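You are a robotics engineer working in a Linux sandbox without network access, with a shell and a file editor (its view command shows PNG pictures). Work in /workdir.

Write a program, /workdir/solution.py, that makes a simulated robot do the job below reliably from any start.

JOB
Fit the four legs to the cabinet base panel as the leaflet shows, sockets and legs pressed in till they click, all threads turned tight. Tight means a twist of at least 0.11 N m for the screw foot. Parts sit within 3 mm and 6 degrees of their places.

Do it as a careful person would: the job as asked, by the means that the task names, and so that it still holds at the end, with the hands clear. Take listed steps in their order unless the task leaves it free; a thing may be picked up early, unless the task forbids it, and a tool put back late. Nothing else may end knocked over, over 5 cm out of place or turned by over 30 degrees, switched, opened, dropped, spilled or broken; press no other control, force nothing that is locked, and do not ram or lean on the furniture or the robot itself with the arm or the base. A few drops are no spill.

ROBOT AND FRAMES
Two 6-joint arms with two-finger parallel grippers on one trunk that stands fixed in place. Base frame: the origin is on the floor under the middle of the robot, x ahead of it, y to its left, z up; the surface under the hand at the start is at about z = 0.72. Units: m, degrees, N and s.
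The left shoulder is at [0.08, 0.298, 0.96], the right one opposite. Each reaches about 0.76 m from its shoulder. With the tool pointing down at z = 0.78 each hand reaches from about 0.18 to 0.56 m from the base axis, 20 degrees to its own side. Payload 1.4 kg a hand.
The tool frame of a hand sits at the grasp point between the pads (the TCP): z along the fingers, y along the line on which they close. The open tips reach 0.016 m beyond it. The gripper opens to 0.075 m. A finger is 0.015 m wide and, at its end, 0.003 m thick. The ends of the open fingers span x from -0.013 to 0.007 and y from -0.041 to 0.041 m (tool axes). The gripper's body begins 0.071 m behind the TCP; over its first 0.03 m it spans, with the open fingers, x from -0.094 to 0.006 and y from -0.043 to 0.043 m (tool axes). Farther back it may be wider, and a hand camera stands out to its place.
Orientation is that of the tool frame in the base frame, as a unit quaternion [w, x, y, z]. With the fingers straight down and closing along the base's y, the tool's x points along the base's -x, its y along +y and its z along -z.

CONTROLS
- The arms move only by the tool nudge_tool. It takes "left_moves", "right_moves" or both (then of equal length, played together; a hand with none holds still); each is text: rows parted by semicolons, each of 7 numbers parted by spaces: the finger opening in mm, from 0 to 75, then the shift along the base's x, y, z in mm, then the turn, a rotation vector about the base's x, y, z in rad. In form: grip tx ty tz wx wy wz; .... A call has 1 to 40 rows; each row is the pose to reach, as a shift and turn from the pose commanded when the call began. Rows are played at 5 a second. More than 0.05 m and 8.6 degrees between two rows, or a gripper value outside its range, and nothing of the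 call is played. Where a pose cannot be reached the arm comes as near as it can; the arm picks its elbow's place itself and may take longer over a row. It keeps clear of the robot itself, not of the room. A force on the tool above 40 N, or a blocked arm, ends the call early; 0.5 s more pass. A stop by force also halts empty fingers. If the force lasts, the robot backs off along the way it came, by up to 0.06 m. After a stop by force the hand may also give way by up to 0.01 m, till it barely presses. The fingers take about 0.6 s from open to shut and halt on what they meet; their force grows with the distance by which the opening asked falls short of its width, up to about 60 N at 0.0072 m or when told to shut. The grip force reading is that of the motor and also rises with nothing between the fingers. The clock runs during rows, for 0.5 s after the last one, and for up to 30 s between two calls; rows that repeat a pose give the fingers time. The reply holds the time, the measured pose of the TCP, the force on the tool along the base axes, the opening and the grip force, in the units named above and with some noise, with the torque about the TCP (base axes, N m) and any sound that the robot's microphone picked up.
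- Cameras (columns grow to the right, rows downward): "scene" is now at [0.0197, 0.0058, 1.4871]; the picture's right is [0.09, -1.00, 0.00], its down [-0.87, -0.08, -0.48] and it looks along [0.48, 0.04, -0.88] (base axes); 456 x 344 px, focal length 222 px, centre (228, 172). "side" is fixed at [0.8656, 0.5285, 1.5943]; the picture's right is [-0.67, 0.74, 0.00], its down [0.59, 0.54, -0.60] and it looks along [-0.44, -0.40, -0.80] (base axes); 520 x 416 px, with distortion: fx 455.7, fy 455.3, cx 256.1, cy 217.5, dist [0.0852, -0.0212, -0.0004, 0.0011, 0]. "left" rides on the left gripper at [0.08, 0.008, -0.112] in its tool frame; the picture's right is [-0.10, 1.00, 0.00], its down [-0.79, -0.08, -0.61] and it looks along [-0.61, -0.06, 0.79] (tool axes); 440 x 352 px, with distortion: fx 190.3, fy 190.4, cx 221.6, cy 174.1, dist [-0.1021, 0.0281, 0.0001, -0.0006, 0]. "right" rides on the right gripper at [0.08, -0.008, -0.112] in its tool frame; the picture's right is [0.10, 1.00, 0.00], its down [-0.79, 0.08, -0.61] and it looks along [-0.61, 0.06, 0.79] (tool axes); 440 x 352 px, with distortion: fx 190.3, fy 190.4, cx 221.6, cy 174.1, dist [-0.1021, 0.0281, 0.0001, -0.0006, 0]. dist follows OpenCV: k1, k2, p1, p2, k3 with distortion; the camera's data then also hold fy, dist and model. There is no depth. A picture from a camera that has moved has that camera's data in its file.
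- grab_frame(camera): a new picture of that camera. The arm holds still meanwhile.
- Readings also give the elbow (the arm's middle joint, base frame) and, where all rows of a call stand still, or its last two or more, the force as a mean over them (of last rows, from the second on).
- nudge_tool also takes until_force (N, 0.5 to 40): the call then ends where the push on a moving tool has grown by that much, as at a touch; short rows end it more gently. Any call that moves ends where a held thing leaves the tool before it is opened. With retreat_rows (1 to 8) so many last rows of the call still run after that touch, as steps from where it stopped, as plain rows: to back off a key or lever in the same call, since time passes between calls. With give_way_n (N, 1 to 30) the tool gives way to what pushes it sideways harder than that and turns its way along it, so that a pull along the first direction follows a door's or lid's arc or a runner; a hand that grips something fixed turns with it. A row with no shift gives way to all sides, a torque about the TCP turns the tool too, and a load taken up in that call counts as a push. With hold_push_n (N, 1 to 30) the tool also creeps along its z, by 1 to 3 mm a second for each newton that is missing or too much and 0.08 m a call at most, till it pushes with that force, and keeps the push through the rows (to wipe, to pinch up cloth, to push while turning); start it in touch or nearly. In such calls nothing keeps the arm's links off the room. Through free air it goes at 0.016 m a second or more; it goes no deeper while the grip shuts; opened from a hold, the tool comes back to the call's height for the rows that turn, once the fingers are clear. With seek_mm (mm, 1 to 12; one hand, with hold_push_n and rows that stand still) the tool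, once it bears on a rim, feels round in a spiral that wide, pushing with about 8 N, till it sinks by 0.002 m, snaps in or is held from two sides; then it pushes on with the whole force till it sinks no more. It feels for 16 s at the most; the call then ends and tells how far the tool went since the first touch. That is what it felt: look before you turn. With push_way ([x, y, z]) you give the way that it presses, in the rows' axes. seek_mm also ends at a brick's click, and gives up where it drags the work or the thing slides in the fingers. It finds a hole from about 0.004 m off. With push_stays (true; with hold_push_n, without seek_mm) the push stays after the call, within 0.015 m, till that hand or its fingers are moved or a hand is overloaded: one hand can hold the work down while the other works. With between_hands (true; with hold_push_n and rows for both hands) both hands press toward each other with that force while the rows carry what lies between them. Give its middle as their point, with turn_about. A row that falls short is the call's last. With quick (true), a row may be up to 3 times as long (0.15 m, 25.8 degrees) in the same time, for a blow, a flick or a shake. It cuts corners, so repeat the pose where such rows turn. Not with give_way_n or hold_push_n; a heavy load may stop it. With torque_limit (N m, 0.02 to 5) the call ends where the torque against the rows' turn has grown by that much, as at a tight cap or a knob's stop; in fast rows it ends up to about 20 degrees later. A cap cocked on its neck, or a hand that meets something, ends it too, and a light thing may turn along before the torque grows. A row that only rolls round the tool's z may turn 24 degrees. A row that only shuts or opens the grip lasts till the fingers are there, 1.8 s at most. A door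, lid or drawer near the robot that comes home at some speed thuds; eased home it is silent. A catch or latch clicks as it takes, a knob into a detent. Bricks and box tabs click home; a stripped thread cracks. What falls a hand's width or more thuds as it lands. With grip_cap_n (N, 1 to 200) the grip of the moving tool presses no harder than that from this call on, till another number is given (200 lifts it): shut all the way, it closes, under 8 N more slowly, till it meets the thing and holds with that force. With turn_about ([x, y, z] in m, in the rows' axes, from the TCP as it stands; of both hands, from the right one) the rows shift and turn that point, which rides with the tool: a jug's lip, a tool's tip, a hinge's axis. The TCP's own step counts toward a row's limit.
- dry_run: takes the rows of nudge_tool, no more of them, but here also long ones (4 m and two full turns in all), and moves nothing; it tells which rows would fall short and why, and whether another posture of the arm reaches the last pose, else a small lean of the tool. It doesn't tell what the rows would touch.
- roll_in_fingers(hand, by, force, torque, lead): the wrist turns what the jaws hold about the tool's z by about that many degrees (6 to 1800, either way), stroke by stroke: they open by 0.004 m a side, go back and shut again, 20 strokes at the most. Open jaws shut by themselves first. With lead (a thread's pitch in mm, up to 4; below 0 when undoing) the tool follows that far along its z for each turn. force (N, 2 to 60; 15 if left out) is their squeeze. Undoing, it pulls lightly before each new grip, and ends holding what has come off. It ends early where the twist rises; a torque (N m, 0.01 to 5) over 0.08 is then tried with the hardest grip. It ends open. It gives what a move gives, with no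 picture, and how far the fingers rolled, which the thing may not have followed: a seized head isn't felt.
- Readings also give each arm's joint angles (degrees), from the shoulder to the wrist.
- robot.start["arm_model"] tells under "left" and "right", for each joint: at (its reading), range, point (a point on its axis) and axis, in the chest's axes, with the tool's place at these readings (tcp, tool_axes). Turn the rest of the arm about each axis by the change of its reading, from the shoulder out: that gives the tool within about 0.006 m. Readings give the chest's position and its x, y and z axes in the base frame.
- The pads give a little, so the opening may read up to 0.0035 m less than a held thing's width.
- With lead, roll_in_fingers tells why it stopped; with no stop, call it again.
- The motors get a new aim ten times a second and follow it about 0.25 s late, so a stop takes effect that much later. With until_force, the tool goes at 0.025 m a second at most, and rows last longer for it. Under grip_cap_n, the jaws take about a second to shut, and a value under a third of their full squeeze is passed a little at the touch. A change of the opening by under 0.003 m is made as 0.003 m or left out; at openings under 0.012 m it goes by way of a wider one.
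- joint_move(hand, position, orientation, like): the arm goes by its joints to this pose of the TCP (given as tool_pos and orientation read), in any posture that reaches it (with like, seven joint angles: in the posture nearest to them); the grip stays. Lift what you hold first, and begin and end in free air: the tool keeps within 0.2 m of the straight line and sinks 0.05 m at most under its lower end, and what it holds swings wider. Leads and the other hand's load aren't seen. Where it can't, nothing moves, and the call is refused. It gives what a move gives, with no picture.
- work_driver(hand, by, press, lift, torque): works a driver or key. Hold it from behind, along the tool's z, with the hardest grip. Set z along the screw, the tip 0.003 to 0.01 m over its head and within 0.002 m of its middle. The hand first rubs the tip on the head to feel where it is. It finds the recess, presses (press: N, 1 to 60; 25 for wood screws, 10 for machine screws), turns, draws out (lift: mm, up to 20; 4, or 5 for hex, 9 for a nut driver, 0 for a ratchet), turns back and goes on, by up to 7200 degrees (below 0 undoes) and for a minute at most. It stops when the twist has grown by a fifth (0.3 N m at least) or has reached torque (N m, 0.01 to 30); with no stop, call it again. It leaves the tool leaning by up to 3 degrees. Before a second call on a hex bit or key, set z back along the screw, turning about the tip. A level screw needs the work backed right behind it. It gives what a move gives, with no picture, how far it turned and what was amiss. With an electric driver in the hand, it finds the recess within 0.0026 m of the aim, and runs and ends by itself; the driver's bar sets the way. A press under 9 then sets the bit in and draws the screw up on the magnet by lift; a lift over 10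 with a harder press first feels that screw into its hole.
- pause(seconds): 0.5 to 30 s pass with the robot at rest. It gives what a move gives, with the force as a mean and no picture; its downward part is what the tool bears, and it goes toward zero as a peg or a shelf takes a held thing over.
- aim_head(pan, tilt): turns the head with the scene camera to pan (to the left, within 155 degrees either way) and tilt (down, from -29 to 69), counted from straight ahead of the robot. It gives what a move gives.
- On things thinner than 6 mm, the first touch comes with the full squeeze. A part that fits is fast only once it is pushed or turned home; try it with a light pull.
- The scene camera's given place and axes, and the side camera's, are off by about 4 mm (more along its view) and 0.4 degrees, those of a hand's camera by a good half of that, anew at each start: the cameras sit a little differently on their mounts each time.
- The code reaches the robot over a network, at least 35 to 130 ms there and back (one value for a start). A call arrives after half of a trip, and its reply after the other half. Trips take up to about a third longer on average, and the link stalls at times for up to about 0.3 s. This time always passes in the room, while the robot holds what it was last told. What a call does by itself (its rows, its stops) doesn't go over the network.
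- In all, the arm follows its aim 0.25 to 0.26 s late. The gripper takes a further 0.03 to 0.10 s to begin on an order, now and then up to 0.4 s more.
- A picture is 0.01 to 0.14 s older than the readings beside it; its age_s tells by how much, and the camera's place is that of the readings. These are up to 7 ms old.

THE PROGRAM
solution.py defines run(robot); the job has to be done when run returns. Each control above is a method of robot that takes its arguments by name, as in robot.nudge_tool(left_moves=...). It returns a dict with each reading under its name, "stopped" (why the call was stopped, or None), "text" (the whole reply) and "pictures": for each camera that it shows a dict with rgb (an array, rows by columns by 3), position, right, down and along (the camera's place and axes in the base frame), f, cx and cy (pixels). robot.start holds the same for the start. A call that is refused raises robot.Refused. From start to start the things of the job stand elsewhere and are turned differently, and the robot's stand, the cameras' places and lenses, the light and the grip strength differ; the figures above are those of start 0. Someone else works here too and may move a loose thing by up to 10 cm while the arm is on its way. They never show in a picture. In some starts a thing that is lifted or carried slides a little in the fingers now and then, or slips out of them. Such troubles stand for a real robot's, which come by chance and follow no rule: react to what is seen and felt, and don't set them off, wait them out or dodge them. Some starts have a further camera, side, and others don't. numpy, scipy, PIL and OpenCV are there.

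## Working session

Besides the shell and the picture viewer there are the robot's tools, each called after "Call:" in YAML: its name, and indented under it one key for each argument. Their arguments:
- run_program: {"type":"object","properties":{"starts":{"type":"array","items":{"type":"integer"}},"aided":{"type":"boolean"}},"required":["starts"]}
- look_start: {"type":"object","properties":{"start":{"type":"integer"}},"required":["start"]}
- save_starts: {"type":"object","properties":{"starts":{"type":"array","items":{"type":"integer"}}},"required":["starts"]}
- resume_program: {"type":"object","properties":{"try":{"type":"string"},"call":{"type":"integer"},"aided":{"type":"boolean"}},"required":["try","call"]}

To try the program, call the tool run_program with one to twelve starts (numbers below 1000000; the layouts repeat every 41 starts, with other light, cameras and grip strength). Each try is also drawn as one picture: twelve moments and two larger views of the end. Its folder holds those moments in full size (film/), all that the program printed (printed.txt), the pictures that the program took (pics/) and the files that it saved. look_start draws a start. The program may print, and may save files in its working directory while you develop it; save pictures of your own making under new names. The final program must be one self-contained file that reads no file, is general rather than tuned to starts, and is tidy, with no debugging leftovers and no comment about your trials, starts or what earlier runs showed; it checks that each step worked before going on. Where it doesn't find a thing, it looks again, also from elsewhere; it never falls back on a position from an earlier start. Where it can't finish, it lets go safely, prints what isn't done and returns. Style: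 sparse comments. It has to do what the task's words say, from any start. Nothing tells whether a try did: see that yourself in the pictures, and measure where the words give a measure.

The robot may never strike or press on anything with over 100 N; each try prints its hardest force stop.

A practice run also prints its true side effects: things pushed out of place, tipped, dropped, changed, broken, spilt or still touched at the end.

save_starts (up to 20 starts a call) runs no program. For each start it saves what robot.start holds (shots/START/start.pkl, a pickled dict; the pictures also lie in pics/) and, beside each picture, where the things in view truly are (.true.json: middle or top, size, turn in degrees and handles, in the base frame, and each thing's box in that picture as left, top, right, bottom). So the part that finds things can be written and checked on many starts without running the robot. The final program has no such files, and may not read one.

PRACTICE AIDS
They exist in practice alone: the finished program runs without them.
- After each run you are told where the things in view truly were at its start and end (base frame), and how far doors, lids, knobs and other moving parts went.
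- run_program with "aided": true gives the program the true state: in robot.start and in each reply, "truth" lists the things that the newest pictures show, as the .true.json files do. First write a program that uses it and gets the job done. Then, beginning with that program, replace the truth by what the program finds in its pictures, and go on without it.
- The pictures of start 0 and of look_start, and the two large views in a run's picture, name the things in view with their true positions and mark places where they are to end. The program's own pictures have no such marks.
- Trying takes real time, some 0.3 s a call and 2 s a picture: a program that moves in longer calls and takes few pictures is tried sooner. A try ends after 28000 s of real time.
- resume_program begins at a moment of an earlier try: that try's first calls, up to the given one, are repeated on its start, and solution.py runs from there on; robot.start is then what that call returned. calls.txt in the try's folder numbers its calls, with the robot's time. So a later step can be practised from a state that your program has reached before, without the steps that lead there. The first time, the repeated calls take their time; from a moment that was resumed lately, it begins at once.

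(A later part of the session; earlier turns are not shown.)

```bash
cd /workdir; cat src/b_shapes.py src/h_survey.py
```

```text
# ---------------------------------------------------------------- shapes

# How an edge shows: weights of the rise in (grey, red less blue) going outward; zeros for either way.
ANY, DARK_INSIDE, DARK_OUTSIDE, WOOD_INSIDE = (0, 0), (1, 0.7), (-1, 0), (-0.4, -1)


def loop(points, z, cap, hole=False):
    """Samples of a closed rim: place, tangent, the normals of its two faces, and whether it rims a hole."""
    P = points + z * UP
    tangent = unit(np.roll(P, -1, 0) - np.roll(P, 1, 0))
    wall = np.cross(tangent, UP) * (-1 if hole else 1)
    return P, tangent, np.tile(cap * UP, (len(P), 1)), wall, np.full(len(P), hole)


def rounded_box(a, b, corner, step):
    fine = ring(720)[:, :2]
    path = np.sign(fine + 1e-9) * [a - corner, b - corner] + corner * fine
    path = np.vstack([path, path[:1]])
    along = np.r_[0, np.cumsum(np.linalg.norm(np.diff(path, axis=0), axis=1))]
    at = np.linspace(0, along[-1], round(along[-1] / step), endpoint=False)
    return np.stack([np.interp(at, along, path[:, 0]), np.interp(at, along, path[:, 1]), 0 * at], 1)


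class Shape:
    """A rigid thing with its origin in the middle of its top face and z up."""

    def __init__(self, name, solids, rims, outline):
        self.name, self.solids, self.outline = name, solids, outline
        self.rims = [np.concatenate(column) for column in zip(*rims)]
        self.corners = np.vstack([s.corners() for s in solids])
        self.surface = np.vstack([np.linspace(*np.split(s.corners(), 2), int(s.size[2] / 0.008) + 2).reshape(-1, 3) for s in solids])
        self.length = -self.corners[:, 2].min()
        self.middle = -self.length / 2 * UP
        self.radius = np.linalg.norm(self.corners - self.middle, axis=1).max()

    def distance(self, P):
        return np.min([s.distance(P) for s in self.solids], 0)

    def hides(self, P, eye, slack=0.0):
        return np.any([s.hides(P, eye, slack) for s in self.solids], 0)

    def edges(self, eye):
        """Edge samples seen from eye (..., 3): place, tangent, outward direction, style and weight."""
        eye = eye[..., None, :]
        P, tangent, cap, wall, hole = (a + np.zeros(eye.shape[:-2] + a.shape) for a in self.rims)
        top = dot(cap, unit(eye - P)) > 0.08
        seen = np.where(hole > 0, top, top | (dot(wall, eye - P) > 0))
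        bulge = wall + cap * (1 - hole[..., None])
        for s in (s for s in self.solids if s.round and s.size[2] > 0.004):
            n = max(2, round(2 * s.size[2] / 0.0025))
            heights = s.middle + np.outer((np.arange(n) + 0.5) / n * 2 - 1, UP) * s.size
            toward = (eye - s.middle) * [1, 1, 0]
            cos = np.minimum(s.size[0] / np.linalg.norm(toward + 1e-9, axis=-1, keepdims=True), 1)
            for side in (-1, 1):
                out = cos * unit(toward) + side * np.sqrt(1 - cos ** 2) * np.cross(UP, unit(toward)) + 0 * heights
                flank = heights + (s.size[0] + s.flare * (s.middle[2] + s.size[2] - heights[:, 2:])) * out
                P, tangent = np.concatenate([P, flank], -2), np.concatenate([tangent, UP - s.flare * out], -2)
                bulge, hole = np.concatenate([bulge, out], -2), np.concatenate([hole, 0 * out[..., 0]], -1)
                seen = np.concatenate([seen, (cos < 1)[..., 0] & np.ones(n, bool)], -1)
        ray = unit(eye - P)
        across = np.cross(tangent, ray)
        outward = unit(across) * np.where(dot(across, bulge) < 0, -1, 1)[..., None]
        seen &= ~self.hides(P + 0.0004 * outward * (1 - hole[..., None]) + 0.001 * ray, eye, 0.0003)
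        rim = (hole == 0) & ~self.hides(P + 0.001 * outward - 0.2 * ray, eye)
        style = np.where((hole > 0)[..., None], DARK_OUTSIDE, np.where(rim[..., None], self.outline, ANY))
        weight = seen * np.linalg.norm(across, axis=-1) * np.where(rim | (hole > 0), 1, 0.5)
        return P, tangent, outward, style, weight


CUP, CUP_BORE, CUP_DEPTH, PLATE_UNDER, DOWEL = 0.0203, 0.0174, 0.0236, 0.0276, 0.016
TUBE, TUBE_BORE, LEG_LENGTH, BEAD = 0.016, 0.0125, 0.085, -0.0505
DISC, DISC_THICK, STEM, STEM_END, FOOT_LENGTH = 0.024, 0.013, 0.0104, 0.0329, 0.034


def make_shapes():
    plate = rounded_box(0.0278, 0.0228, 0.0082, 0.0025)
    dowels = [(-DOWEL, 0), (DOWEL, 0)]
    socket = Shape(
        'socket',
        [Solid(CUP, -CUP_DEPTH, 0, flare=0.03), Solid((0.028, 0.018), -PLATE_UNDER, -CUP_DEPTH),
         Solid((0.023, 0.023), -PLATE_UNDER, -CUP_DEPTH)] + [Solid(0.004, -0.038, -PLATE_UNDER, at) for at in dowels],
        [loop(CUP * ring(48), 0, 1), loop(CUP_BORE * ring(40), 0, 1, True), loop(plate, -CUP_DEPTH, 1),
         loop(plate, -PLATE_UNDER, -1)] + [loop(0.004 * ring(10) + [*at, 0], -0.038, -1) for at in dowels],
        DARK_INSIDE)
    leg = Shape(
        'leg', [Solid(TUBE, -LEG_LENGTH, 0)],
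        [loop(TUBE * ring(38), 0, 1), loop(TUBE_BORE * ring(30), 0, 1, True), loop(TUBE * ring(38), -LEG_LENGTH, -1)],
        ANY)
    lobes = ring(60) * (DISC - 0.0004 - 0.0012 * np.abs(np.sin(np.arange(60) * np.pi / 5)))[:, None]
    foot = Shape(
        'foot',
        [Solid(DISC - 0.001, -DISC_THICK, 0), Solid(STEM, -STEM_END, -DISC_THICK), Solid(0.008, -FOOT_LENGTH, -STEM_END)],
        [loop(lobes, 0, 1), loop(lobes, -DISC_THICK, -1), loop(0.0095 * ring(28), -STEM_END, -1),
         loop(0.008 * ring(24), -FOOT_LENGTH, -1)],
        DARK_INSIDE)
    return socket, leg, foot


SOCKET, LEG, FOOT = make_shapes()


class Slab(Shape):
    """The panel or a parts board, with pairs of dowel holes around the given seats."""

    def __init__(self, name, half, thick, seats, outline):
        self.half, self.seats = np.array(half), np.array([[*s, 0] for s in seats])
        holes = [loop(0.004 * ring(8) + seat + [d, 0, 0], 0, 1, True) for seat in self.seats for d in (-DOWEL, DOWEL)]
        super().__init__(name, [Solid(half, -thick, 0)], [loop(rounded_box(*half, 0.0002, 0.006), 0, 1)] + holes, outline)

    def edges(self, eye):
        P, tangent, _, wall, hole = self.rims
        style = np.where(hole[:, None], DARK_OUTSIDE, self.outline)
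        straight = np.abs(tangent).max(1) > 0.999
        return P, tangent, wall, style, (hole | straight) * 1.0


PANEL = Slab('panel', (0.18, 0.11), 0.018, [(x, y) for x in (-0.13, 0.13) for y in (-0.062, 0.062)], DARK_OUTSIDE)
BOARD = Slab('board', (0.08, 0.13), 0.027, [(-0.04, -0.088), (0.04, -0.088)], WOOD_INSIDE)
BOARD_SLOTS = [(shape, shift(x, y, z)) for x in (-0.04, 0.04)
               for shape, y, z in ((SOCKET, -0.088, PLATE_UNDER), (FOOT, 0, 0.014), (LEG, 0.088, 0.063))]
HOLE = {SOCKET: 0.0, LEG: 0.019, FOOT: 0.013}

# In the leaflet's order: a part's top over the panel once it is set in, and how deep it has gone in by then.
SET_HEIGHT = {SOCKET: 0.028, LEG: 0.090, FOOT: 0.113}
ENTRY = {SOCKET: 0.0104, LEG: 0.023, FOOT: 0.011}
WIDTH = {SOCKET: 2 * CUP, LEG: 2 * TUBE, FOOT: 2 * DISC}
LEAD, THREAD_TURNS = 0.003, 3

# A finger in slices, tool axes: z, x of its near and far edge, thickness.
FINGER = np.array([[0.016, 0.004, -0.008, 0.003], [0.004, 0.004, -0.018, 0.006], [-0.010, 0.004, -0.029, 0.011],
                   [-0.047, 0.004, -0.062, 0.025], [-0.060, 0.004, -0.088, 0.027]])


def finger_edges(opening):
    """The outer and inner outline of both fingers as the hand's camera sees them, in the tool frame."""
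    lines = (([5, 4.1, 14], [5, 7.0, -2], 8, 1), ([5, 5.5, -2], [5, 20.9, -40], 16, 1), ([-8, 0.1, 14], [-50, 2.1, -35], 20, -1))
    edges = []
    for side in (-1, 1):
        for first, last, n, outward in lines:
            P = (np.linspace(first, last, n) / 1000 + [0, opening / 2, 0]) * [1, side, 1]
            edges.append((P, unit(np.gradient(P, axis=0)), np.tile([0, outward * side, 0], (n, 1)),
                          np.tile(DARK_INSIDE, (n, 1)), np.ones(n)))
    return [np.concatenate(column) for column in zip(*edges)]


def finger_slices(opening, side, slices=FINGER):
    return np.array([[[x, side * (opening / 2 + y), z] for x in (near, far) for y in (0, thick)]
                     for z, near, far, thick in slices])


def hand_points(opening):
    """Points that outline the fingers, the hand's body, its camera and the wrist."""
    zs = np.array([0.016, 0.010, 0.004, -0.004, -0.012, -0.022, -0.034, -0.047, -0.060])
    slices = np.stack([np.interp(-zs, -FINGER[:, 0], FINGER[:, k]) for k in range(4)], 1)
    fingers = np.vstack([finger_slices(opening, side, slices) for side in (-1, 1)])
    between = [fingers[:, :2] * f + fingers[:, 2:] * (1 - f) for f in (0.33, 0.67)]
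    body = [[x, y, z] for x in (0.006, -0.025, -0.06, -0.094) for y in (-0.05, -0.017, 0.017, 0.05) for z in (-0.06, -0.09)]
    camera = [[x, y, z] for x in (0.066, 0.104) for y in (-0.024, 0, 0.024) for z in (-0.102, -0.14)] + [[0.035, 0, -0.115]]
    wrist = [0.04 * ring(8) + [-0.044, 0, z] for z in (-0.12, -0.16, -0.2)] + [0.045 * ring(6) + [-0.085, 0, -0.14]]
    return np.vstack([a.reshape(-1, 3) for a in (fingers, *between)] + [body, camera] + wrist)


class Body:
    def __init__(self, shape, pose):
        self.shape, self.pose = shape, pose

    @property
    def middle(self):
        return carry(self.pose, self.shape.middle)

    @property
    def axis(self):
        return self.pose[:3, 2]

    @property
    def plumb(self):
        return abs(self.axis[2]) > np.cos(0.6 * RAD)

    @property
    def surface(self):
        return carry(self.pose, self.shape.surface)

    def distance(self, P):
        T = self.pose
        return self.shape.distance((P - T[:3, 3]) @ T[:3, :3])

    def hides(self, P, eye, slack=0.0):
        T = self.pose
        return self.shape.hides((P - T[:3, 3]) @ T[:3, :3], (eye - T[:3, 3]) @ T[:3, :3], slack)

    def edges(self, eye):
        T = self.pose
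        P, tangent, outward, style, weight = self.shape.edges(carry(inv(T), eye))
        seen = weight > 0.1
        return carry(T, P[seen]), rotate(T, tangent[seen]), rotate(T, outward[seen]), style[seen], weight[seen]


class Part(Body):
    """A body whose pose follows the slab that it rides on, or else the table."""

    def __init__(self, shape, pose, calibration, slab=None, seat=None):
        self.calibration, self.slab, self.seat = calibration, slab, seat
        self.turned, self.fast = 0.0, False
        super().__init__(shape, pose)

    @property
    def base(self):
        return shift(z=self.calibration.table) if self.slab is None else self.calibration.slab(self.slab).pose

    @property
    def pose(self):
        return self.base @ self.local

    @pose.setter
    def pose(self, pose):
        self.local = inv(self.base) @ pose


# ---------------------------------------------------------------- finding the parts

def rotations_of(shape):
    R = leaning(ball_of_axes(12 * RAD, 180 * RAD))
    return (R[:, None] @ spin(np.arange(0, 180, 15) * RAD)[:, :3, :3]).reshape(-1, 3, 3) if shape is SOCKET else R


def merit(held):
    return held[0] - 0.3 * held[1]


def can_rest(rig, body):
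    """Whether a part could be there: in a slot or seat, or else borne by things that it does not sink into."""
    if rig.margin(body.middle) < 0 or any(part.distance(body.middle) < 0.002 for part in rig.parts):
        return False
    if rig.place_of(body):
        return True
    gaps = np.min([body.surface[:, 2] - rig.calibration.table] + [other.distance(body.surface) for other in rig.bodies()], 0)
    props = (body.surface[gaps < 0.006] - body.middle)[:, :2]
    return gaps.min() > -0.005 and len(props) > 0 and (props @ ring(12)[:, :2].T).max(0).min() > -0.008


def wooden(body, views, others):
    """Whether most of a body's surface shows the colour of wood."""
    P = carry(body.pose, body.shape.surface * [0.7, 0.7, 0.9])
    tones = np.vstack([view.tones[tuple(np.round(view.pixels(view.visible([P], others)[0])).astype(int).T[::-1])] for view in views])
    return np.sum(tones[:, 1] > 0.25 * (tones[:, 0] + 20)) > 0.6 * len(tones)


def bead_marks(leg, views):
    """From 0 to 1, how plainly a leg shows rings at its bead and none elsewhere."""
    heights, ridges = np.arange(-0.0805, -0.004, 0.0015), 0
    for view in views:
        toward = unit(carry(inv(leg.pose), view.eye) * [1, 1, 0])
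        q = view.pixels(carry(leg.pose, TUBE * rotate(spin(np.linspace(-0.9, 0.9, 24)), toward) + heights[:, None, None] * UP))
        bands = np.log(sample(view.grey, q) + 8).reshape(-1, 4, 6).mean(2)
        ridges += np.abs(np.diff(bands, 2, axis=0)).mean(1) * view.shows(q).all() / len(views)
    off = np.abs(heights[1:-1] - BEAD)
    return np.clip(ridges[off < 0.005].mean() / (np.percentile(ridges[off > 0.009], 70) + 0.002) / 2 - 0.5, 0, 1)


def worth(body, views, others):
    return merit(support(body, views, others)) + (15 * len(views) * bead_marks(body, views) if body.shape is LEG else 0)


def fit_resting(body, views, others):
    """Fit a body, exactly upright or level if it is nearly so. Tells whether it shows."""
    held = fit_body(body, views, others)
    upright = abs(body.axis[2]) > np.cos(4 * RAD)
    if upright or (body.shape is LEG and abs(body.axis[2]) < np.sin(6 * RAD)):
        way = unit(body.axis * ([0, 0, 1] if upright else [1, 1, 0]))
        body.pose = swing(np.cross(body.axis, way), body.middle) @ body.pose
        held = fit_body(body, views, others, close_to(body.pose, 0.003, 0.003, 0.1 * RAD), (3, 2, 2))
    least = 0.45 if body.shape is not LEG else 0.55 if bead_marks(body, views) > 0.3 else 0.7 if upright else 1
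    return share(held) > least and not wooden(body, views, others)


def tell_ends(leg, views, others):
    """The best readings of a leg's outline: either end on top, and anywhere along its axis."""
    return [max((Body(LEG, pose @ shift(z=z)) for z in np.arange(-0.024, 0.025, 0.002)), key=lambda b: worth(b, views, others))
            for pose in (leg.pose, leg.pose @ shift(z=-LEG_LENGTH) @ FLIPPED)]


def likeliest(rig, bodies, views):
    """The best among these bodies, once fitted and shaken about, that can rest where it is."""
    def rated(body):
        valid = fit_resting(body, views, others) and can_rest(rig, body)
        return worth(body, views, others), valid, body

    others, shakes = rig.bodies(), np.random.default_rng(0).normal(size=(8, 6)) * np.repeat([0.0015, 6 * RAD], 3)
    options = [rated(body) for body in bodies]
    best = max(options, key=lambda option: option[0])[2]
    options += [rated(Body(best.shape, shift(*x[:3]) @ swing(x[3:], best.middle) @ best.pose)) for x in shakes]
    return max([(10, None)] + [(value, body) for value, valid, body in options if valid], key=lambda option: option[0])[1]


def possible_legs(rig, above, place):
    """Legs that lean at a place, or lie or stand around it: the place may be only a leg's shadow."""
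    others = rig.bodies()
    legs = search_body(LEG, rotations_of(LEG), above, others, place + 0.012 * UP, (0.036, 0.036, 0.024), 3)
    for step in np.mgrid[-1:2, -1:2, :1].reshape(3, -1).T:
        spot = rig.ground(place + 0.044 * step)
        for axes, height in ((ring(72), TUBE), (np.array([UP, -UP]), LEG_LENGTH / 2)):
            legs += search_body(LEG, leaning(axes), above, others, spot + height * UP, (0.022, 0.022, 0), 1)
    return legs


def recognise(rig, views, place):
    """The missing part that best explains the edges around a place, or None."""
    others, above, bodies = rig.bodies(), [view.from_above(place) for view in views], []
    for shape in rig.missing():
        bodies += [Body(shape, sunk_in.pose) for sunk_in in rig.places(shape) if sunk_in.distance(place) < 0.02]
        if shape is LEG:
            legs = sorted(possible_legs(rig, above, place), key=lambda leg: -merit(fit_body(leg, views, others)))
            bodies += [reading for leg in legs[:4] for reading in tell_ends(leg, views, others)]
        else:
            bodies += search_body(shape, rotations_of(shape), above, others, place + 0.004 * UP, (0.024, 0.024, 0.016), 6)
    return likeliest(rig, bodies, views)


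def inspect(rig, place):
    """Look at a place from two or three sides and note the part there, if any."""
    arm, others = rig.nearest_arm(place), rig.bodies()
    views = [arm.look_at(place, 0.2)]
    dark, odd = Scan(views[0], rig).spots()
    place = next((spot for _, spot in dark + odd if np.linalg.norm(spot - place) < 0.04), place)
    views.append(arm.look_at(place, 0.2, views))
    body = recognise(rig, views, place)
    if body and (body.shape is LEG or share(support(body, views, others)) < 0.6):
        views.append(arm.look_at(body.middle, 0.18, views, body.axis if body.shape is LEG else None))
        body = likeliest(rig, tell_ends(body, views, others) if body.shape is LEG else [body], views)
    if body and share(support(body, views[-1:], others)) > 0.35:
        rig.parts.append(Part(body.shape, body.pose, rig.calibration, rig.slab_under(body.middle)))


def check_places(rig, slab, places):
    """Note the parts that stand at these (shape, pose on the slab) places."""
    calibration, views = rig.calibration, []
    for aim, distance in ((0.5, 0.3), (1, 0.25)):
        target = carry(calibration.slab(slab).pose, np.mean([T[:3, 3] for _, T in places], 0))
        target[1] = aim * target[1] + (1 - aim) * calibration.slab(0).middle[1]
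        views.append(rig.nearest_arm(target).look_at(target, distance, views, slab=slab))
    for shape, local in sorted(places, key=lambda place: -place[1][2, 3]):
        part = Part(shape, calibration.slab(slab).pose @ local, calibration, slab)
        if shape in rig.missing() and all(other.distance(part.middle) > 0 for other in rig.parts):
            held = fit_body(part, views, rig.bodies(), close_to(part.pose, 0.0015, 0.0005, 0.1 * RAD))
            if share(held) > 0.33 and not wooden(part, views, rig.bodies()):
                rig.parts.append(part)


def follow_up(rig, scan, least):
    """Inspect the spots of a scan, strongest first, while parts are missing."""
    tried = []
    while rig.missing() and len(tried) < 10:
        dark, odd = scan.spots()
        spots = [(s / 1.3, place) for s, place in odd]
        if rig.missing() != [LEG]:
            spots = dark + spots
        spots = [place for s, place in spots if s > least and all(np.linalg.norm(place - t) > 0.035 for t in tried)]
        if not spots:
            return
        tried.append(spots[0])
        inspect(rig, spots[0])


def survey(rig):
    """Look, more closely each round, until all twelve parts are known."""
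    for effort in range(4):
        afresh = effort == 2 or rig.muddled
        if afresh:
            rig.parts, rig.muddled = [part for part in rig.parts if part.seat is not None], False
            rig.calibration.forget()
        scan = rig.overview()
        if afresh or effort == 1:
            for slab in (1, 2):
                check_places(rig, slab, BOARD_SLOTS)
        follow_up(rig, scan, 1.2 if effort else 1.6)
        if effort == 1 and rig.missing():
            for seat in next((seats for seats in map(rig.open_seats, SET_HEIGHT) if seats), []):
                check_places(rig, 0, [(seat.shape, seat.local)])
        if effort == 3:
            for y, x in ((y, x) for y in np.arange(-0.6, 0.7, 0.24) for x in (0.33, 0.58)):
                place = np.array([x, y, rig.calibration.table])
                if rig.missing() and inside(rig.area, place) > -0.05:
                    follow_up(rig, Scan(rig.nearest_arm(place).look_at(place, 0.3), rig), 1.4)
        if not rig.missing():
            break
    rig.unsure = False
```

```bash
cd /workdir; cat src/j_hands.py src/k_job.py
```

```text
# ---------------------------------------------------------------- handling

# Where to try a part that lands on the rim: along the camera's line of sight, and across it.
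FEELING = 0.0018 * np.array([(0, 0), (1, 0), (-1, 0), (0, 1), (0, -1), (0, 0), (2, 0), (-2, 0),
                             (1.2, 1), (-1.2, -1), (1.2, -1), (-1.2, 1)])
# How a part may have swung in the fingers, give or take (degrees), and the share of outline that rules it out.
SWINGS = (0, 0.2, 0.75), (0, 4, 0.6), (-12, 4, 0.6), (12, 4, 0.6)


def confirm(arm, part):
    """Look at the part once more. Corrects its pose and tells whether it is still there."""
    view, body = arm.look(part.slab), Body(part.shape, part.pose)
    prior = close_to(part.pose, 0.001, 0.001, (0.1 if part.plumb else 1) * RAD)
    seen = share(fit_body(body, [view], arm.rig.bodies(part), prior, (6, 4, 3, 2, 2))) > 0.4
    if seen:
        part.pose = body.pose
    return seen


def after_contact(arm, slab):
    calibration = arm.rig.calibration
    calibration.jolt(arm.side)
    for i in range(3):
        if i == slab or calibration.slab(i).distance(arm.pose[:3, 3]) < 0.05:
            calibration.loosen(i, 0.0015, 0.7 * RAD)


def descend(arm, tool):
    """Go the last stretch slowly, and give up at a touch."""
    arm.line(backed(tool, 0.025), step=0.012)
    for force in (12, 18):
        reply = arm.line(tool, step=0.005, until_force=force)
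        if not reply['stopped'] or np.linalg.norm(gap(arm.pose, tool)[:3]) < 0.002:
            return arm.settle(tool)
    raise Setback('the fingers met something on their way down')


def comes_free(arm):
    """Pull the held part up a little. Where the panel comes along, put it back."""
    calibration, start, height = arm.rig.calibration, arm.read, arm.pose[2, 3]
    arm.follow([shift(z=0.015) @ start], step=0.003)
    before = calibration.x.copy(), calibration.cov.copy()
    if share(arm.snap().support.get(0, (20, 20))) > 0.5 and arm.pose[2, 3] > height + 0.009:
        return True
    calibration.x, calibration.cov = before
    arm.follow([start], step=0.003)
    return False


def take(arm, part, hold):
    rig, shape = arm.rig, part.shape
    try:
        for _ in range(2):
            arm.travel(backed(part.pose @ hold, HOVER), WIDTH[shape] + SPARE)
            if not confirm(arm, part):
                raise Setback(f'the {shape.name} is not where it was seen')
            if np.linalg.norm(gap(arm.pose, backed(part.pose @ hold, HOVER))[:3]) < 0.01:
                break
        descend(arm, part.pose @ hold)
        confirm(arm, part)
    finally:
        rig.parts.remove(part)
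    arm.settle(part.pose @ hold, 0.001)
    pose = inv(arm.pose) @ part.pose
    arm.set_grip(0, grip_cap_n=200)
    if abs(arm.opening + 0.001 - WIDTH[shape]) > 0.004:
        raise Setback(f'the fingers did not close on the {shape.name} as they should')
    point = carry(pose, hold[:3, 3] * UP)
    centred = shift(y=-point[1]) @ swing(np.cross(pose[:3, 2], unit(pose[:3, 2] * [1, 0, 1])), point)
    arm.held = Body(shape, centred @ pose)
    after_contact(arm, part.slab)
    place = rig.place_of(part)
    if place and place.seat is not None and not comes_free(arm):
        let_go(arm, place)
        raise Setback(f'the {shape.name} is in its seat already')
    arm.line(shift(z=0.045) @ arm.pose, step=0.012)
    look_in_hand(arm)


def look_in_hand(arm, slab=None):
    """Tell whether the held part shows, and note how it sits: it may have slid or swung, but stays between the pads."""
    view, guess, others = arm.look(slab), arm.held.pose, arm.rig.bodies()
    point = carry(inv(guess), PAD) * UP
    view.held = []

    def fit(start, axes, spread, swung):
        def prior(pose):
            P = inv(view.tool) @ pose
            slide = rotate(view.tool, carry(P, point) - carry(guess, point)) @ axes / spread
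            spun = dot(gap(guess, P)[3:], guess[:3, 2]) / (2.5 * RAD)
            return np.r_[slide, (P - guess)[:3, 2] / swung, spun, carry(P, point)[1] / 0.0005, P[1, 2] / (0.7 * RAD)]

        body = Body(arm.held.shape, start)
        return fit_body(body, [view], others, prior, (5, 3, 2, 2)), inv(view.tool) @ body.pose

    sight = leaning(unit(carry(view.tool, PAD) - view.eye))
    held, pose = fit(view.tool @ guess, sight, [0.001, 0.001, 0.0002], 0.2 * RAD)
    change = rotate(view.tool, carry(pose, point) - carry(guess, point))
    sagged = np.linalg.norm(change) > 0.0015 and change[2] < 0
    for (swung, play, enough), sag in product(SWINGS, (0, 0.006, 0.012, 0.018)):
        if sagged or share(held) < enough:
            start = shift(z=-sag) @ view.tool @ swing([0, swung * RAD, 0], PAD) @ guess
            slid = fit(start, np.eye(3), [0.0007, 0.0007, 0.004 + sag / 2], play * RAD)
            if share(slid[0]) > share(held) + (-0.03 if sagged else 0.07):
                held, pose = slid
            sagged = False
    if share(held) > 0.35:
        arm.held = Body(arm.held.shape, pose)
    return share(held) > 0.35


def above(arm, goal, height):
    """The tool pose that holds the part so high over its goal."""
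    return shift(z=height) @ goal.pose @ inv(arm.held.pose)


def push_down(arm, force, rows, **options):
    return arm.play([arm.read] * rows, hold_push_n=force, push_way=[0, 0, -1], **options)


def set_in(arm, goal):
    """Lower the held part into its seat; where it lands on the rim, try again a little to one side."""
    entry, clicks, rim = ENTRY[goal.shape], arm.rig.clicks, ENTRY[goal.shape]
    arm.travel(above(arm, goal, entry + 0.025))
    if not look_in_hand(arm, 0):
        raise Setback(f'the {goal.shape.name} cannot be made out in the hand')
    for ahead, aside in FEELING:
        arm.line(above(arm, goal, entry + 0.005), step=0.012)
        look_in_hand(arm, 0)
        sight = unit((goal.middle - carry(arm.pose, arm.mount[:3, 3])) * [1, 1, 0])
        arm.settle(shift(*ahead * sight + aside * np.cross(UP, sight)) @ above(arm, goal, entry + 0.003), 0.0005)
        for force, rows in ((4, 8 + round(entry / 0.003)), (9, 5)):
            push_down(arm, force, rows)
            *off, height = gap(goal.pose, arm.pose @ arm.held.pose)[:3]
            if (height < rim - 0.67 * entry and np.hypot(*off) < 0.0045) or arm.rig.clicks > clicks:
                return
        rim = max(rim, height)
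        arm.line(shift(z=0.02) @ arm.pose, step=0.008)
        after_contact(arm, 0)
    raise Setback(f'the {goal.shape.name} did not go in')


def lean(arm, posture, give, before, force):
    """Go from one downward force to another, each joint led by as much as it will give, so that the push stays plumb."""
    aims = arm.chain.forward(posture + np.outer(np.linspace(before, force, abs(force - before) // 3 + 2), give))[0]
    return arm.play([*aims[1:], aims[-1]], start=aims[0])


def press_home(arm, clicks):
    posture, force = arm.chain.inverse(arm.read), 0
    give = arm.chain.give(posture, (arm.read @ arm.held.pose)[:3, 3])
    while arm.rig.clicks == clicks and force < 48:
        before, force = force, max(force + 6, 12)
        if lean(arm, posture, give, before, force)['stopped']:
            break
    else:
        lean(arm, posture, give, force, 0)
    push_down(arm, 1, 5)
    if arm.rig.clicks == clicks and comes_free(arm):
        arm.line(shift(z=0.035) @ arm.pose, step=0.008)
        after_contact(arm, 0)
        raise Setback(f'the {arm.held.shape.name} did not click')


def let_go(arm, goal):
    arm.held, goal.fast = None, goal.seat is not None and goal.shape is not FOOT
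    arm.rig.parts.append(goal)
    arm.set_grip(WIDTH[goal.shape] + SPARE)
    arm.line(backed(arm.pose, 0.045), step=0.015)
    after_contact(arm, goal.slab)


def set_down(arm, goal):
    """Stand or lay the held part on the table, then see how it has come to rest."""
    arm.travel(above(arm, goal, 0.03))
    look_in_hand(arm)
    if not arm.line(above(arm, goal, 0.005), step=0.005, until_force=18)['stopped']:
        arm.settle(above(arm, goal, 0.004), 0.001)
    push_down(arm, 2, 8)
    let_go(arm, goal)
    arm.rig.parts.remove(goal)
    inspect(arm.rig, goal.middle * [1, 1, 0] + (arm.rig.calibration.table + 0.022) * UP)


def dislodge(arm, part, path):
    """Ease a part that no grasp fits out of its corner, then see where it has come to rest."""
    place, stroke = part.middle + gap(path[1], path[-1])[:3], inv(part.pose) @ path
    try:
        arm.travel(backed(path[0], HOVER), OPEN)
        if not confirm(arm, part):
            raise Setback(f'the {part.shape.name} is not where it was seen')
        arm.set_grip(0, grip_cap_n=12)
        descend(arm, part.pose @ stroke[0])
        arm.line(part.pose @ stroke[-1], step=0.004, until_force=15)
    finally:
        arm.rig.parts.remove(part)
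    arm.line(backed(arm.pose, HOVER), step=0.015)
    after_contact(arm, part.slab)
    inspect(arm.rig, place)


def carry_out(move):
    if isinstance(move, Push):
        return dislodge(move.arm, move.part, move.path)
    arm, goal = move.arm, move.goal
    take(arm, move.part, move.hold)
    if goal.seat is None:
        return set_down(arm, goal)
    clicks = arm.rig.clicks
    set_in(arm, goal)
    if goal.shape is not FOOT:
        press_home(arm, clicks)
    let_go(arm, goal)


# ---------------------------------------------------------------- screwing

THREAD = THREAD_TURNS * 2 * np.pi


def sunk(angle):
    return shift(z=-LEAD * np.asarray(angle) / (2 * np.pi))


def note_turn(foot, turned):
    foot.pose = sunk(min(turned, THREAD) - min(foot.turned, THREAD)) @ foot.pose
    foot.turned = turned


def best_stroke(rig, foot):
    """Arm, pitch, first azimuth and length of the best clockwise stroke at a foot."""
    step, best = 5 * RAD, (-np.inf, None)
    azimuths, pitches = np.arange(72) * step, np.arange(0, 56, 5) * RAD
    lowest = Body(FOOT, sunk(THREAD - min(foot.turned, THREAD)) @ foot.pose)
    for arm in rig.arms:
        tools = lowest.pose @ shift(z=-0.002) @ grasp(FOOT, azimuths[None], pitches[:, None])
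        for pitch, costs in zip(pitches, hand_cost(rig, arm, lowest, tools, foot, (0, 0.012))):
            for low, count in ((low, count) for low in range(72) for count in range(6, 33)):
                worst = costs[np.arange(low, low + count + 1) % 72].max()
                worth = np.log(count) - 0.3 * worst - 1.5 * max(pitch - 42 * RAD, 0)
                if worst < DEAR and worth > best[0]:
                    best = worth, (arm, pitch, (low + count) * step, count * step)
    if best[1] is None:
        raise Setback('no room to turn the foot')
    return best[1]


def twist(arm, foot, angle, step, torque, drift=0 * UP):
    """Turn the gripped foot clockwise, following its thread. Gives the angle made and whether the twist rose."""
    start, steps = arm.pose, np.linspace(0, angle, 40)[1:]
    poses = frame(p=np.outer(steps, drift)) @ sunk(steps) @ swing(np.outer(-steps, UP), foot.pose[:3, 3]) @ start
    reply = arm.line(*poses, angle=step, torque_limit=torque)
    turned = -gap(start, arm.pose)[5]
    note_turn(foot, foot.turned + turned)
    return turned, 'torque' in str(reply['stopped'])


def thread_left(arm, foot):
    """The angle by which a foot is still to be turned, judged by its height in a picture."""
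    view, body = arm.look(0), Body(FOOT, foot.pose)
    home = sunk(THREAD - min(foot.turned, THREAD)) @ foot.pose
    fits = []
    for height in (0, 0.004, 0.008):
        body.pose = shift(z=height) @ home
        held = fit_body(body, [view], arm.rig.bodies(foot), close_to(body.pose, 0.0005, 0.003, 0.2 * RAD), (3, 2, 2))
        fits.append((share(held), (body.pose - home)[2, 3] / LEAD * 2 * np.pi))
    if max(fits)[0] < 0.25:
        arm.rig.parts.remove(foot)
        raise Setback('the foot is not in its leg')
    return max(fits)[1]


def screw_tight(rig, foot):
    """Turn the foot stroke by stroke till it is down and withstands a second, slow twist."""
    arm, pitch, first, length = best_stroke(rig, foot)
    opening, jams = WIDTH[FOOT] + SPARE + 0.003, 0

    def tool(azimuth):
        return foot.pose @ shift(z=-0.002) @ grasp(FOOT, azimuth, pitch)

    arm.travel(backed(tool(first), 0.025), opening)
    seen = THREAD - thread_left(arm, foot)
    if abs(seen - foot.turned) > 240 * RAD:
        note_turn(foot, max(seen, 0))
    descend(arm, tool(first))
    arm.look(0)
    home = arm.to_read(tool(first))
    while foot.turned < 1.7 * THREAD and jams < 4:
        # The hand's circle is not quite true and may drag the loose panel, so each stroke aims back at where it lay.
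        drift = np.clip(gap(arm.to_read(tool(first)), home)[:3], -0.01, 0.01) * [1, 1, 0] / length
        arm.settle(tool(first))
        arm.set_grip(0, grip_cap_n=12)
        if abs(arm.opening - WIDTH[FOOT]) > 0.005:
            arm.set_grip(opening)
            break
        slow = foot.turned + length > THREAD - 30 * RAD
        turned, rose = twist(arm, foot, length, (4 if slow else 8) * RAD, 0.2, drift)
        stuck = False
        if rose and length - turned > 6 * RAD:
            more, rose = twist(arm, foot, 8 * RAD, 1 * RAD, 0.1)
            turned, stuck = turned + more, rose and more < 3 * RAD
        arm.set_grip(opening)
        after_contact(arm, 0)
        if stuck and thread_left(arm, foot) < (360 if foot.turned > THREAD - 90 * RAD else 120) * RAD:
            foot.fast = True
            arm.line(backed(arm.pose, 0.04), step=0.015)
            return
        jams += stuck
        way_back = np.linspace(turned, 0, 30)
        arm.line(*frame(p=np.outer(way_back, drift)) @ tool(first - way_back))
        arm.look(0)
    raise Setback('the foot does not get tight')


# ---------------------------------------------------------------- the job

PATIENCE = 9


def put_aside(arm):
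    """Free the hand of its part on the nearest spot where it can be set down, or failing that right below."""
    rig, shape, options = arm.rig, arm.held.shape, []
    for spot in free_spots(rig, None):
        for tilt in REST_TILTS[shape]:
            for heading in AZIMUTHS[::4] if tilt else [0]:
                rest = resting(rig, shape, spot, tilt * RAD, heading)
                costs = hand_cost(rig, arm, rest, rest.pose @ spin(AZIMUTHS) @ inv(arm.held.pose), None) + tilt
                options.append((costs.min(), rest.pose @ spin(AZIMUTHS[costs.argmin()])))
    try:
        set_down(arm, Part(shape, min(options, key=lambda option: option[0])[1], rig.calibration))
    finally:
        arm.held = None


def withdraw(arm):
    """Lower anything that the fingers hold unawares till it rests, open them, and come up out of whatever is near."""
    if not arm.held and arm.grip == 0:
        for _ in range(3 if arm.opening > 0.003 else 0):
            height = arm.pose[2, 3]
            push_down(arm, 2, 25)
            if arm.pose[2, 3] > height - 0.05:
                break
        arm.set_grip(WIDTH[FOOT] + SPARE, grip_cap_n=200)
    if not arm.parked and arm.pose[2, 3] < arm.rig.calibration.table + 0.16:
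        arm.line(backed(arm.pose, HOVER), step=0.01, until_force=20)


def undone(rig):
    fitted = [part.shape for part in rig.parts if part.fast]
    return {shape: 4 - fitted.count(shape) for shape in SET_HEIGHT if fitted.count(shape) < 4}


def advance(rig):
    """Do the next thing that is due."""
    for arm in rig.arms:
        if arm.held:
            return put_aside(arm)
    if rig.unsure:
        return survey(rig)
    for part in rig.parts:
        if part.seat is not None and not part.fast:
            return screw_tight(rig, part)
    shape = next(iter(undone(rig)))
    if not any(part.shape is shape and part.seat is None for part in rig.parts):
        raise Setback(f'no {shape.name} is to be seen')
    carry_out(plan(rig, shape))
    rig.unsure = bool(rig.missing())


def work(rig):
    setbacks, troubled = 0, False
    for step in range(120):
        try:
            if troubled:
                troubled = False
                for arm in rig.arms:
                    withdraw(arm)
            due = undone(rig)
            if (due and setbacks < PATIENCE and step < 110) or any(arm.held for arm in rig.arms):
                advance(rig)
                setbacks = setbacks if undone(rig) == due else 0
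                continue
            for arm in rig.arms:
                arm.park()
            break
        except (Setback, rig.robot.Refused, ValueError, cv2.error) as trouble:
            print('Setback:', trouble)
            setbacks, troubled, rig.unsure = setbacks + 1, True, True
            rig.muddled |= setbacks % 4 == 0
    left = ', '.join(f'{count} {shape.name}(s)' for shape, count in undone(rig).items())
    print(f'Not fitted: {left}.' if left else 'All sockets and legs have clicked and all feet are tight.')


def run(robot):
    work(Rig(robot))
```

```bash
cd /workdir; cat src/g_rig.py src/e_arm.py; cat tools/show.py; cat tools/brief.sh
```

```text
class Rig:
    """The robot with what it knows of the table."""

    def __init__(self, robot):
        self.robot, self.last = robot, robot.start
        self.calibration = Calibration(0.72)
        self.parts, self.area, self.leaflet, self.clicks = [], None, None, 0
        self.unsure = self.muddled = True
        self.arms = [Arm(self, 'left'), Arm(self, 'right')]

    def call(self, name, **arguments):
        reply = getattr(self.robot, name)(**arguments)
        if 'left_tool_pos' in reply:
            self.last = reply
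        self.clicks += any(sound in str(reply.get('heard')) for sound in ('snap', 'click'))
        return reply

    def bodies(self, but=None):
        return self.calibration.slabs() + [part for part in self.parts if part is not but]

    def missing(self):
        known = [body.shape for body in self.parts + [arm.held for arm in self.arms if arm.held]]
        return [shape for shape in SET_HEIGHT if known.count(shape) < 4]

    def nearest_arm(self, place):
        return min(self.arms, key=lambda arm: np.linalg.norm((place - arm.chain.base)[:2]))

    def open_seats(self, shape):
        """The places still to be filled with parts of this shape."""
        filled = [part.seat for part in self.parts if part.shape is shape]
        panel = self.calibration.slab(0).pose
        return [Part(shape, panel @ shift(*at + SET_HEIGHT[shape] * UP), self.calibration, 0, seat)
                for seat, at in enumerate(PANEL.seats) if seat not in filled]

    def places(self, shape):
        """Where a part of this shape may stand sunk in: the boards' slots and the open seats."""
        return [Part(shape, self.calibration.slab(i).pose @ slot, self.calibration, i)
                for i in (1, 2) for kind, slot in BOARD_SLOTS if kind is shape] + self.open_seats(shape)

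    def place_of(self, body):
        return next((place for place in self.places(body.shape) if not unlike(body.shape, body.pose, place.pose, 0.011)), None)

    def slab_under(self, point):
        slabs = enumerate(self.calibration.slabs())
        return next((i for i, slab in slabs if slab.distance(np.r_[point[:2], slab.middle[2]]) < 0), None)

    def ground(self, point):
        """The place on the table or a slab that lies plumb with a point."""
        i = self.slab_under(point)
        return np.r_[point[:2], self.calibration.table if i is None else self.calibration.slab(i).pose[2, 3]]

    def clearance(self, P, but=None):
        """Distance of points from the robot, the table and all that is known to stand on it."""
        height = P[..., 2] - self.calibration.table
        shoulders = [np.linalg.norm((P - arm.chain.base)[..., :2], axis=-1) - 0.07 for arm in self.arms]
        room = np.minimum.reduce([height, ROBOT_BED.distance(P), *shoulders])
        if self.area is None:
            return room
        low, high = P.reshape(-1, 3).min(0), P.reshape(-1, 3).max(0)
        for body in self.bodies(but):
            middle, reach = body.middle, body.shape.radius + 0.04
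            if np.linalg.norm(middle - np.clip(middle, low, high)) < reach:
                near = (np.abs(P - middle) < reach).all(-1)
                room[near] = np.minimum(room[near], body.distance(P[near]))
        return np.minimum(room, self.margin(P))

    def margin(self, P):
        """Distance of points from the leaflet, which leans back behind the panel, and from what flanks the free area."""
        height, (x, y) = P[..., 2] - self.calibration.table, self.leaflet
        leaflet = np.maximum.reduce([0.92 * (x - P[..., 0]) + 0.39 * height, height - 0.28, np.abs(P[..., 1] - y) - 0.31])
        return np.minimum(leaflet, np.maximum(inside(self.area, P), height - 0.10))

    def headroom(self, P):
        """Clearance for a hand on its way, which stays high while parts are unaccounted for."""
        return np.minimum(self.clearance(P), P[..., 2] - self.calibration.table - (0.085 if self.missing() else 0.025))

    def overview(self):
        """A scan of the whole table with the arms out of the way."""
        for arm in self.arms:
            arm.park()
        if np.abs(np.array(self.last['head pan, tilt']) - [0, 60]).max() > 1:
            self.call('aim_head', pan=0, tilt=60)
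        calibration = self.calibration
        view = View(self.call('grab_frame', camera='scene')['pictures']['scene'])
        given, slopes = view.pose, np.eye(76)[calibration.HEAD]

        def locate():
            view.pose = nudged(given, calibration.x[calibration.HEAD])

        def lost(least):
            view.support = calibration.absorb(view, locate, slopes, self.parts)
            return [i for i in range(3) if i not in view.support or share(view.support[i]) < least]

        locate()
        for i in range(3):
            calibration.loosen(i, 0.002, 1 * RAD)
        moved = lost(0.55)
        if moved:
            places = find_slabs(view, calibration.table)
            for i in moved:
                calibration.place_slab(i, places[i])
            if 0 in lost(0.4):
                raise Setback('the panel cannot be made out')
        if self.leaflet is None:
            self.leaflet = calibration.slab(0).surface[:, 0].max() + 0.015, calibration.slab(0).middle[1]
        scan = Scan(view, self)
        self.area = scan.free_area()
        return scan


# ---------------------------------------------------------------- arms

class Setback(Exception):
    """A step did not work; the job goes on after a new look."""


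OPEN = 0.075
FLIPPED = spin(np.pi, 1)
LIFTS = np.array([[0, -9, 0, 9, 0, 0], [0, 0, -9, 9, 0, 0]]) * RAD
ROBOT_BED = Body(Shape('bed', [Solid((0.3, 0.46), -0.3, 0)], [loop(ring(4), 0, 1)], ANY), shift(-0.135, 0, 0.875))


def blend(A, B, f):
    return nudged(A, np.multiply.outer(f, gap(A, B)))


def step_sizes(poses):
    """Distance and angle from each pose to the next."""
    cos = (np.einsum('nij,nij->n', poses[1:, :3, :3], poses[:-1, :3, :3]) - 1) / 2
    return np.linalg.norm(np.diff(poses[:, :3, 3], axis=0), axis=1), np.arccos(np.clip(cos, -1, 1))


class Arm:
    def __init__(self, rig, side):
        self.rig, self.side, start = rig, side, rig.robot.start
        self.chain = Chain(start['arm_model'][side], np.array(start['chest position']))
        self.outward = 1 if side == 'left' else -1
        self.given_mount = inv(self.read) @ camera_pose(start['pictures'][side])
        self.mount = true_mount(start['pictures'][side], self.given_mount, self.opening)
        self.grip, self.held, self.parked = OPEN, None, False

    @property
    def read(self):
        return frame(from_quaternion(self.reading('orientation')), self.reading('tool_pos'))

    @property
    def pose(self):
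        return self.rig.calibration.true_pose(self.side, self.chain, self.read)

    @property
    def opening(self):
        return self.reading('gripper_width')

    def reading(self, name):
        return np.array(self.rig.last[f'{self.side}_{name}'], float)

    def to_read(self, pose):
        return self.rig.calibration.read_pose(self.side, self.chain, pose)

    def joints(self, pose):
        return self.chain.inverse(self.to_read(pose))

    def strain(self, pose):
        """Cost of a posture, high near the joints' limits and infinite beyond them."""
        slack = self.chain.slack(self.joints(pose)) / RAD
        return np.where(slack > 0, np.maximum(1 - slack / 25, 0) ** 2 + 3 * np.maximum(1 - slack / 5, 0), np.inf)

    def outline(self):
        points = hand_points(max(self.grip, self.opening))
        return np.vstack([points, self.held.surface]) if self.held else points

    def play(self, reads, grips=None, start=None, **options):
        """Run poses (as the arm reads them) as the rows of one call, counted from start or from where it is."""
        before = self.read
        start = before if start is None else start
        grips = np.broadcast_to(self.grip if grips is None else grips, len(reads))
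        rows = '; '.join(' '.join(f'{v:.5f}' for v in (1000 * g, *gap(start, T) * np.repeat([1000, 1], 3)))
                         for T, g in zip(reads, grips))
        reply = self.rig.call('nudge_tool', **{f'{self.side}_moves': rows}, **options)
        self.grip, self.parked = float(grips[-1]), False
        self.come_to_rest()
        moved = gap(before, self.read)
        self.rig.calibration.fade(self.side, np.linalg.norm(moved[:3]) + 0.15 * np.linalg.norm(moved[3:]))
        if self.held and self.opening < 0.75 * WIDTH[self.held.shape]:
            name, self.held = self.held.shape.name, None
            raise Setback(f'the {name} slipped out of the fingers')
        return reply

    def come_to_rest(self):
        """Wait till the arm stands still: it swings on for a while, above all when stretched out."""
        stretched = self.chain.inverse(self.read)[2] < 55 * RAD
        for _ in range(5):
            before = self.read
            self.rig.call('pause', seconds=1 if stretched else 0.5)
            if np.linalg.norm(gap(before, self.read)[:3]) < 0.0004:
                break

    def paced(self, reads, step, angle):
        """Rows along a path that keep to these steps, hurry no joint and end softly, lest the links swing."""
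        path = np.array([self.read, *reads])
        counts = (np.max(np.divide(step_sizes(path), [[step], [angle]]), 0) * 3 + 1).astype(int)
        path = np.vstack([path[:1]] + [blend(A, B, np.arange(1, n + 1) / n) for A, B, n in zip(path, path[1:], counts)])
        joints = np.abs(np.diff(self.chain.inverse(path), axis=0)).max(1)
        effort = np.r_[0, np.cumsum(np.max(np.divide([*step_sizes(path), joints], [[step], [angle], [9 * RAD]]), 0) + 1e-9)]
        marks = effort[-1] - np.r_[0, 0.12, 0.5, np.arange(1.2, effort[-1])]
        at = np.interp(marks[marks > 0][::-1], effort, np.arange(len(path))) - 1e-9
        return [blend(path[int(k)], path[int(k) + 1], k % 1) for k in np.maximum(at, 0)]

    def follow(self, reads, step=0.045, angle=8 * RAD, grip=None, **options):
        while len(reads):
            rows = self.paced(reads, step, angle)
            count = min(40, np.sum(np.cumsum(step_sizes(np.array([self.read] + rows))[1]) < 172 * RAD))
            reply = self.play(rows[:count], grip, **options)
            reads = [] if reply['stopped'] else rows[count:]
        return reply

    def line(self, *poses, **options):
        return self.follow(self.to_read(np.array(poses)), **options)

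    def settle(self, pose, within=0.0007):
        for _ in range(3):
            miss = gap(self.pose, pose)
            if np.linalg.norm(miss[:3] * [1, 1, 0.5]) < within and np.linalg.norm(miss[3:]) < 0.6 * RAD:
                break
            self.line(blend(self.pose, pose, 0.7 if np.linalg.norm(miss[:3]) < 0.002 else 1), step=0.02)

    def set_grip(self, opening, **options):
        return self.play([self.read], opening, **options)

    def route(self, goal):
        """Joint-space path to the goal that keeps clear of everything, by way of raised postures if need be."""
        def clearance(q):
            tools = self.rig.calibration.true_pose(self.side, self.chain, self.chain.forward(q)[0])
            return self.rig.headroom(carry(tools, outline)).min(-1)

        outline = self.outline()
        first, last = self.chain.inverse(self.read), self.joints(goal)
        ends = clearance(np.array([first, last])) - 0.003
        best = (-np.inf, None)
        for lift, (a, b) in product(LIFTS, ((0, 0), (1, 0), (0, 1), (1, 1), (2, 1), (1, 2), (2, 2), (3, 3), (4, 4))):
            stops = [first] + [np.clip(q + k * lift, *self.chain.LIMITS) for q, k in ((first, a), (last, b)) if k] + [last]
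            path = np.vstack([np.linspace(p, q, int(np.abs(q - p).max() / (2 * RAD)) + 2)[1:] for p, q in zip(stops, stops[1:])])
            away = np.abs(path[:, None] - [first, last]).max(-1)
            spare = (clearance(path) - np.minimum((ends + 0.04 * away).min(1), 0.025)).min()
            best = max(best, (spare, path), key=lambda option: option[0])
            if spare > 0:
                break
        if best[0] < -0.015:
            raise Setback('no clear way for the hand')
        return self.chain.forward(best[1])[0]

    def travel(self, goal, grip=None):
        for other in self.rig.arms:
            if other is not self:
                other.park()
        reply = self.follow(self.route(goal), grip=grip)
        if np.linalg.norm(self.pose[:3, 3] - goal[:3, 3]) > 0.02:
            raise Setback(f"the {self.side} hand stopped on its way ({reply['stopped']})")

    def park(self):
        if not self.parked:
            self.parked = True
            try:
                self.travel(shift(*self.chain.base + [0.05, 0.19 * self.outward, 0.04]) @ spin(self.outward * 70 * RAD) @ FLIPPED)
            finally:
                self.parked = True

    def snap(self):
        """Take a picture and refine the calibration with the slabs in it."""
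        calibration = self.rig.calibration
        view = View(self.rig.call('grab_frame', camera=self.side)['pictures'][self.side])
        read = view.pose @ inv(self.given_mount)

        def locate():
            view.tool = calibration.true_pose(self.side, self.chain, read)
            view.pose = view.tool @ self.mount
            view.held = [Body(self.held.shape, view.tool @ self.held.pose)] if self.held else []

        locate()
        view.block_gripper(view.tool, self.opening)
        slopes = calibration.arm_slopes(self.side, self.chain, read, view.eye)
        view.support = calibration.absorb(view, locate, slopes, self.rig.parts)
        return view

    def look(self, slab=None):
        """A view in which the given slab is found, if need be some way off."""
        calibration = self.rig.calibration
        before = calibration.x.copy(), calibration.cov.copy()
        for doubt, least in ((0, 0.6), (0.001, 0.6), (0.004, 0.6), (0.012, 0.5)):
            if doubt:
                calibration.loosen(slab, doubt, 8 * doubt)
                calibration.jolt(self.side)
            view = self.snap()
            if slab not in view.support or share(view.support[slab]) > least:
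                return view
            calibration.x, calibration.cov = before[0].copy(), before[1].copy()
        raise Setback(f'the {calibration.SHAPES[slab].name} is not where it was')

    def viewpoint(self, target, distance, earlier, along):
        """Cost and tool pose for seeing a point ahead of the fingertips, from another side than the earlier views."""
        axes = leaning(ball_of_axes(12 * RAD, 48 * RAD))[:, None]
        tools = (frame(axes) @ spin(np.arange(0, 360, 15) * RAD) @ FLIPPED).reshape(-1, 4, 4)
        sight = rotate(tools @ self.mount, unit(np.array([0, -0.42, 1])))
        tools[:, :3, 3] = target - distance * sight - rotate(tools, self.mount[:3, 3])
        cost = self.strain(tools) + ((angle_between(sight, -UP) - 25 * RAD) / (20 * RAD)) ** 2
        cost += 0.3 * np.abs(self.joints(tools) - self.chain.inverse(self.read))[:, 3:].max(1)
        for view in earlier:
            cost += 4 * np.maximum(1 - angle_between(sight, target - view.eye) / (40 * RAD), 0)
        if along is not None:
            cost += 8 * np.maximum(1 - np.abs(dot(sight, along)) / 0.6, 0)
        best = np.argsort(cost)[:250]
        room = self.rig.headroom(carry(tools[best], self.outline())).min(1)
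        cost = np.where(room > 0.02, cost[best], np.inf)
        for body in self.rig.bodies():
            if body.distance(target) > 0.012:
                cost += 3 * body.hides(target + 0 * sight[best], target - distance * sight[best])
        return cost.min(), tools[best[cost.argmin()]]

    def look_at(self, target, distance, earlier=(), along=None, slab=None):
        for farther in (1, 1.15, 1.35, 1.7):
            cost, tool = self.viewpoint(target, distance * farther, earlier, along)
            if np.isfinite(cost):
                self.travel(tool, OPEN)
                return self.look(slab)
        raise Setback('no place to look from')
import sys
sys.path.insert(0,'/workdir/tools')
import dev, lib
from dev import *
exec(open('/workdir/tools/x_log.py').read(), vars(lib))
def view(run,n): return lib._load(glob.glob(f'/workdir/runs/{run}*/view_{int(n):03d}.pkl')[0])
def state(run,n): return lib._load(glob.glob(f'/workdir/runs/{run}*/state_{n}.pkl')[0])[0]
if __name__=='__main__':
    half=float(sys.argv[3]) if len(sys.argv)>3 else .06
    size=int(sys.argv[4]) if len(sys.argv)>4 else 300
    ims=[]
    for n in sys.argv[2].split(','):
        label,v,bodies=view(sys.argv[1],n)
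        if half==0 or label in('look','overview'):
            c=carry(v.pose,[0,0,1]); ims.append(crop(v,bodies,c,220/v.focal[0],size,label=f'{n} {label}'))
        else: ims.append(crop(v,bodies,bodies[0].middle,half,size,label=f'{n} {label}'))
    sheet(ims,min(len(ims),1560//size))
#!/bin/bash
# brief.sh run [max lines]
grep -E "inspect|PLAN|SETBACK|places|END|passed its limit|thud" /workdir/runs/$1/dev.txt | sed -E 's/ cpu [0-9.]+//; s/None None/-/; s/Setback//' | cut -c1-150 | head -${2:-70}
```

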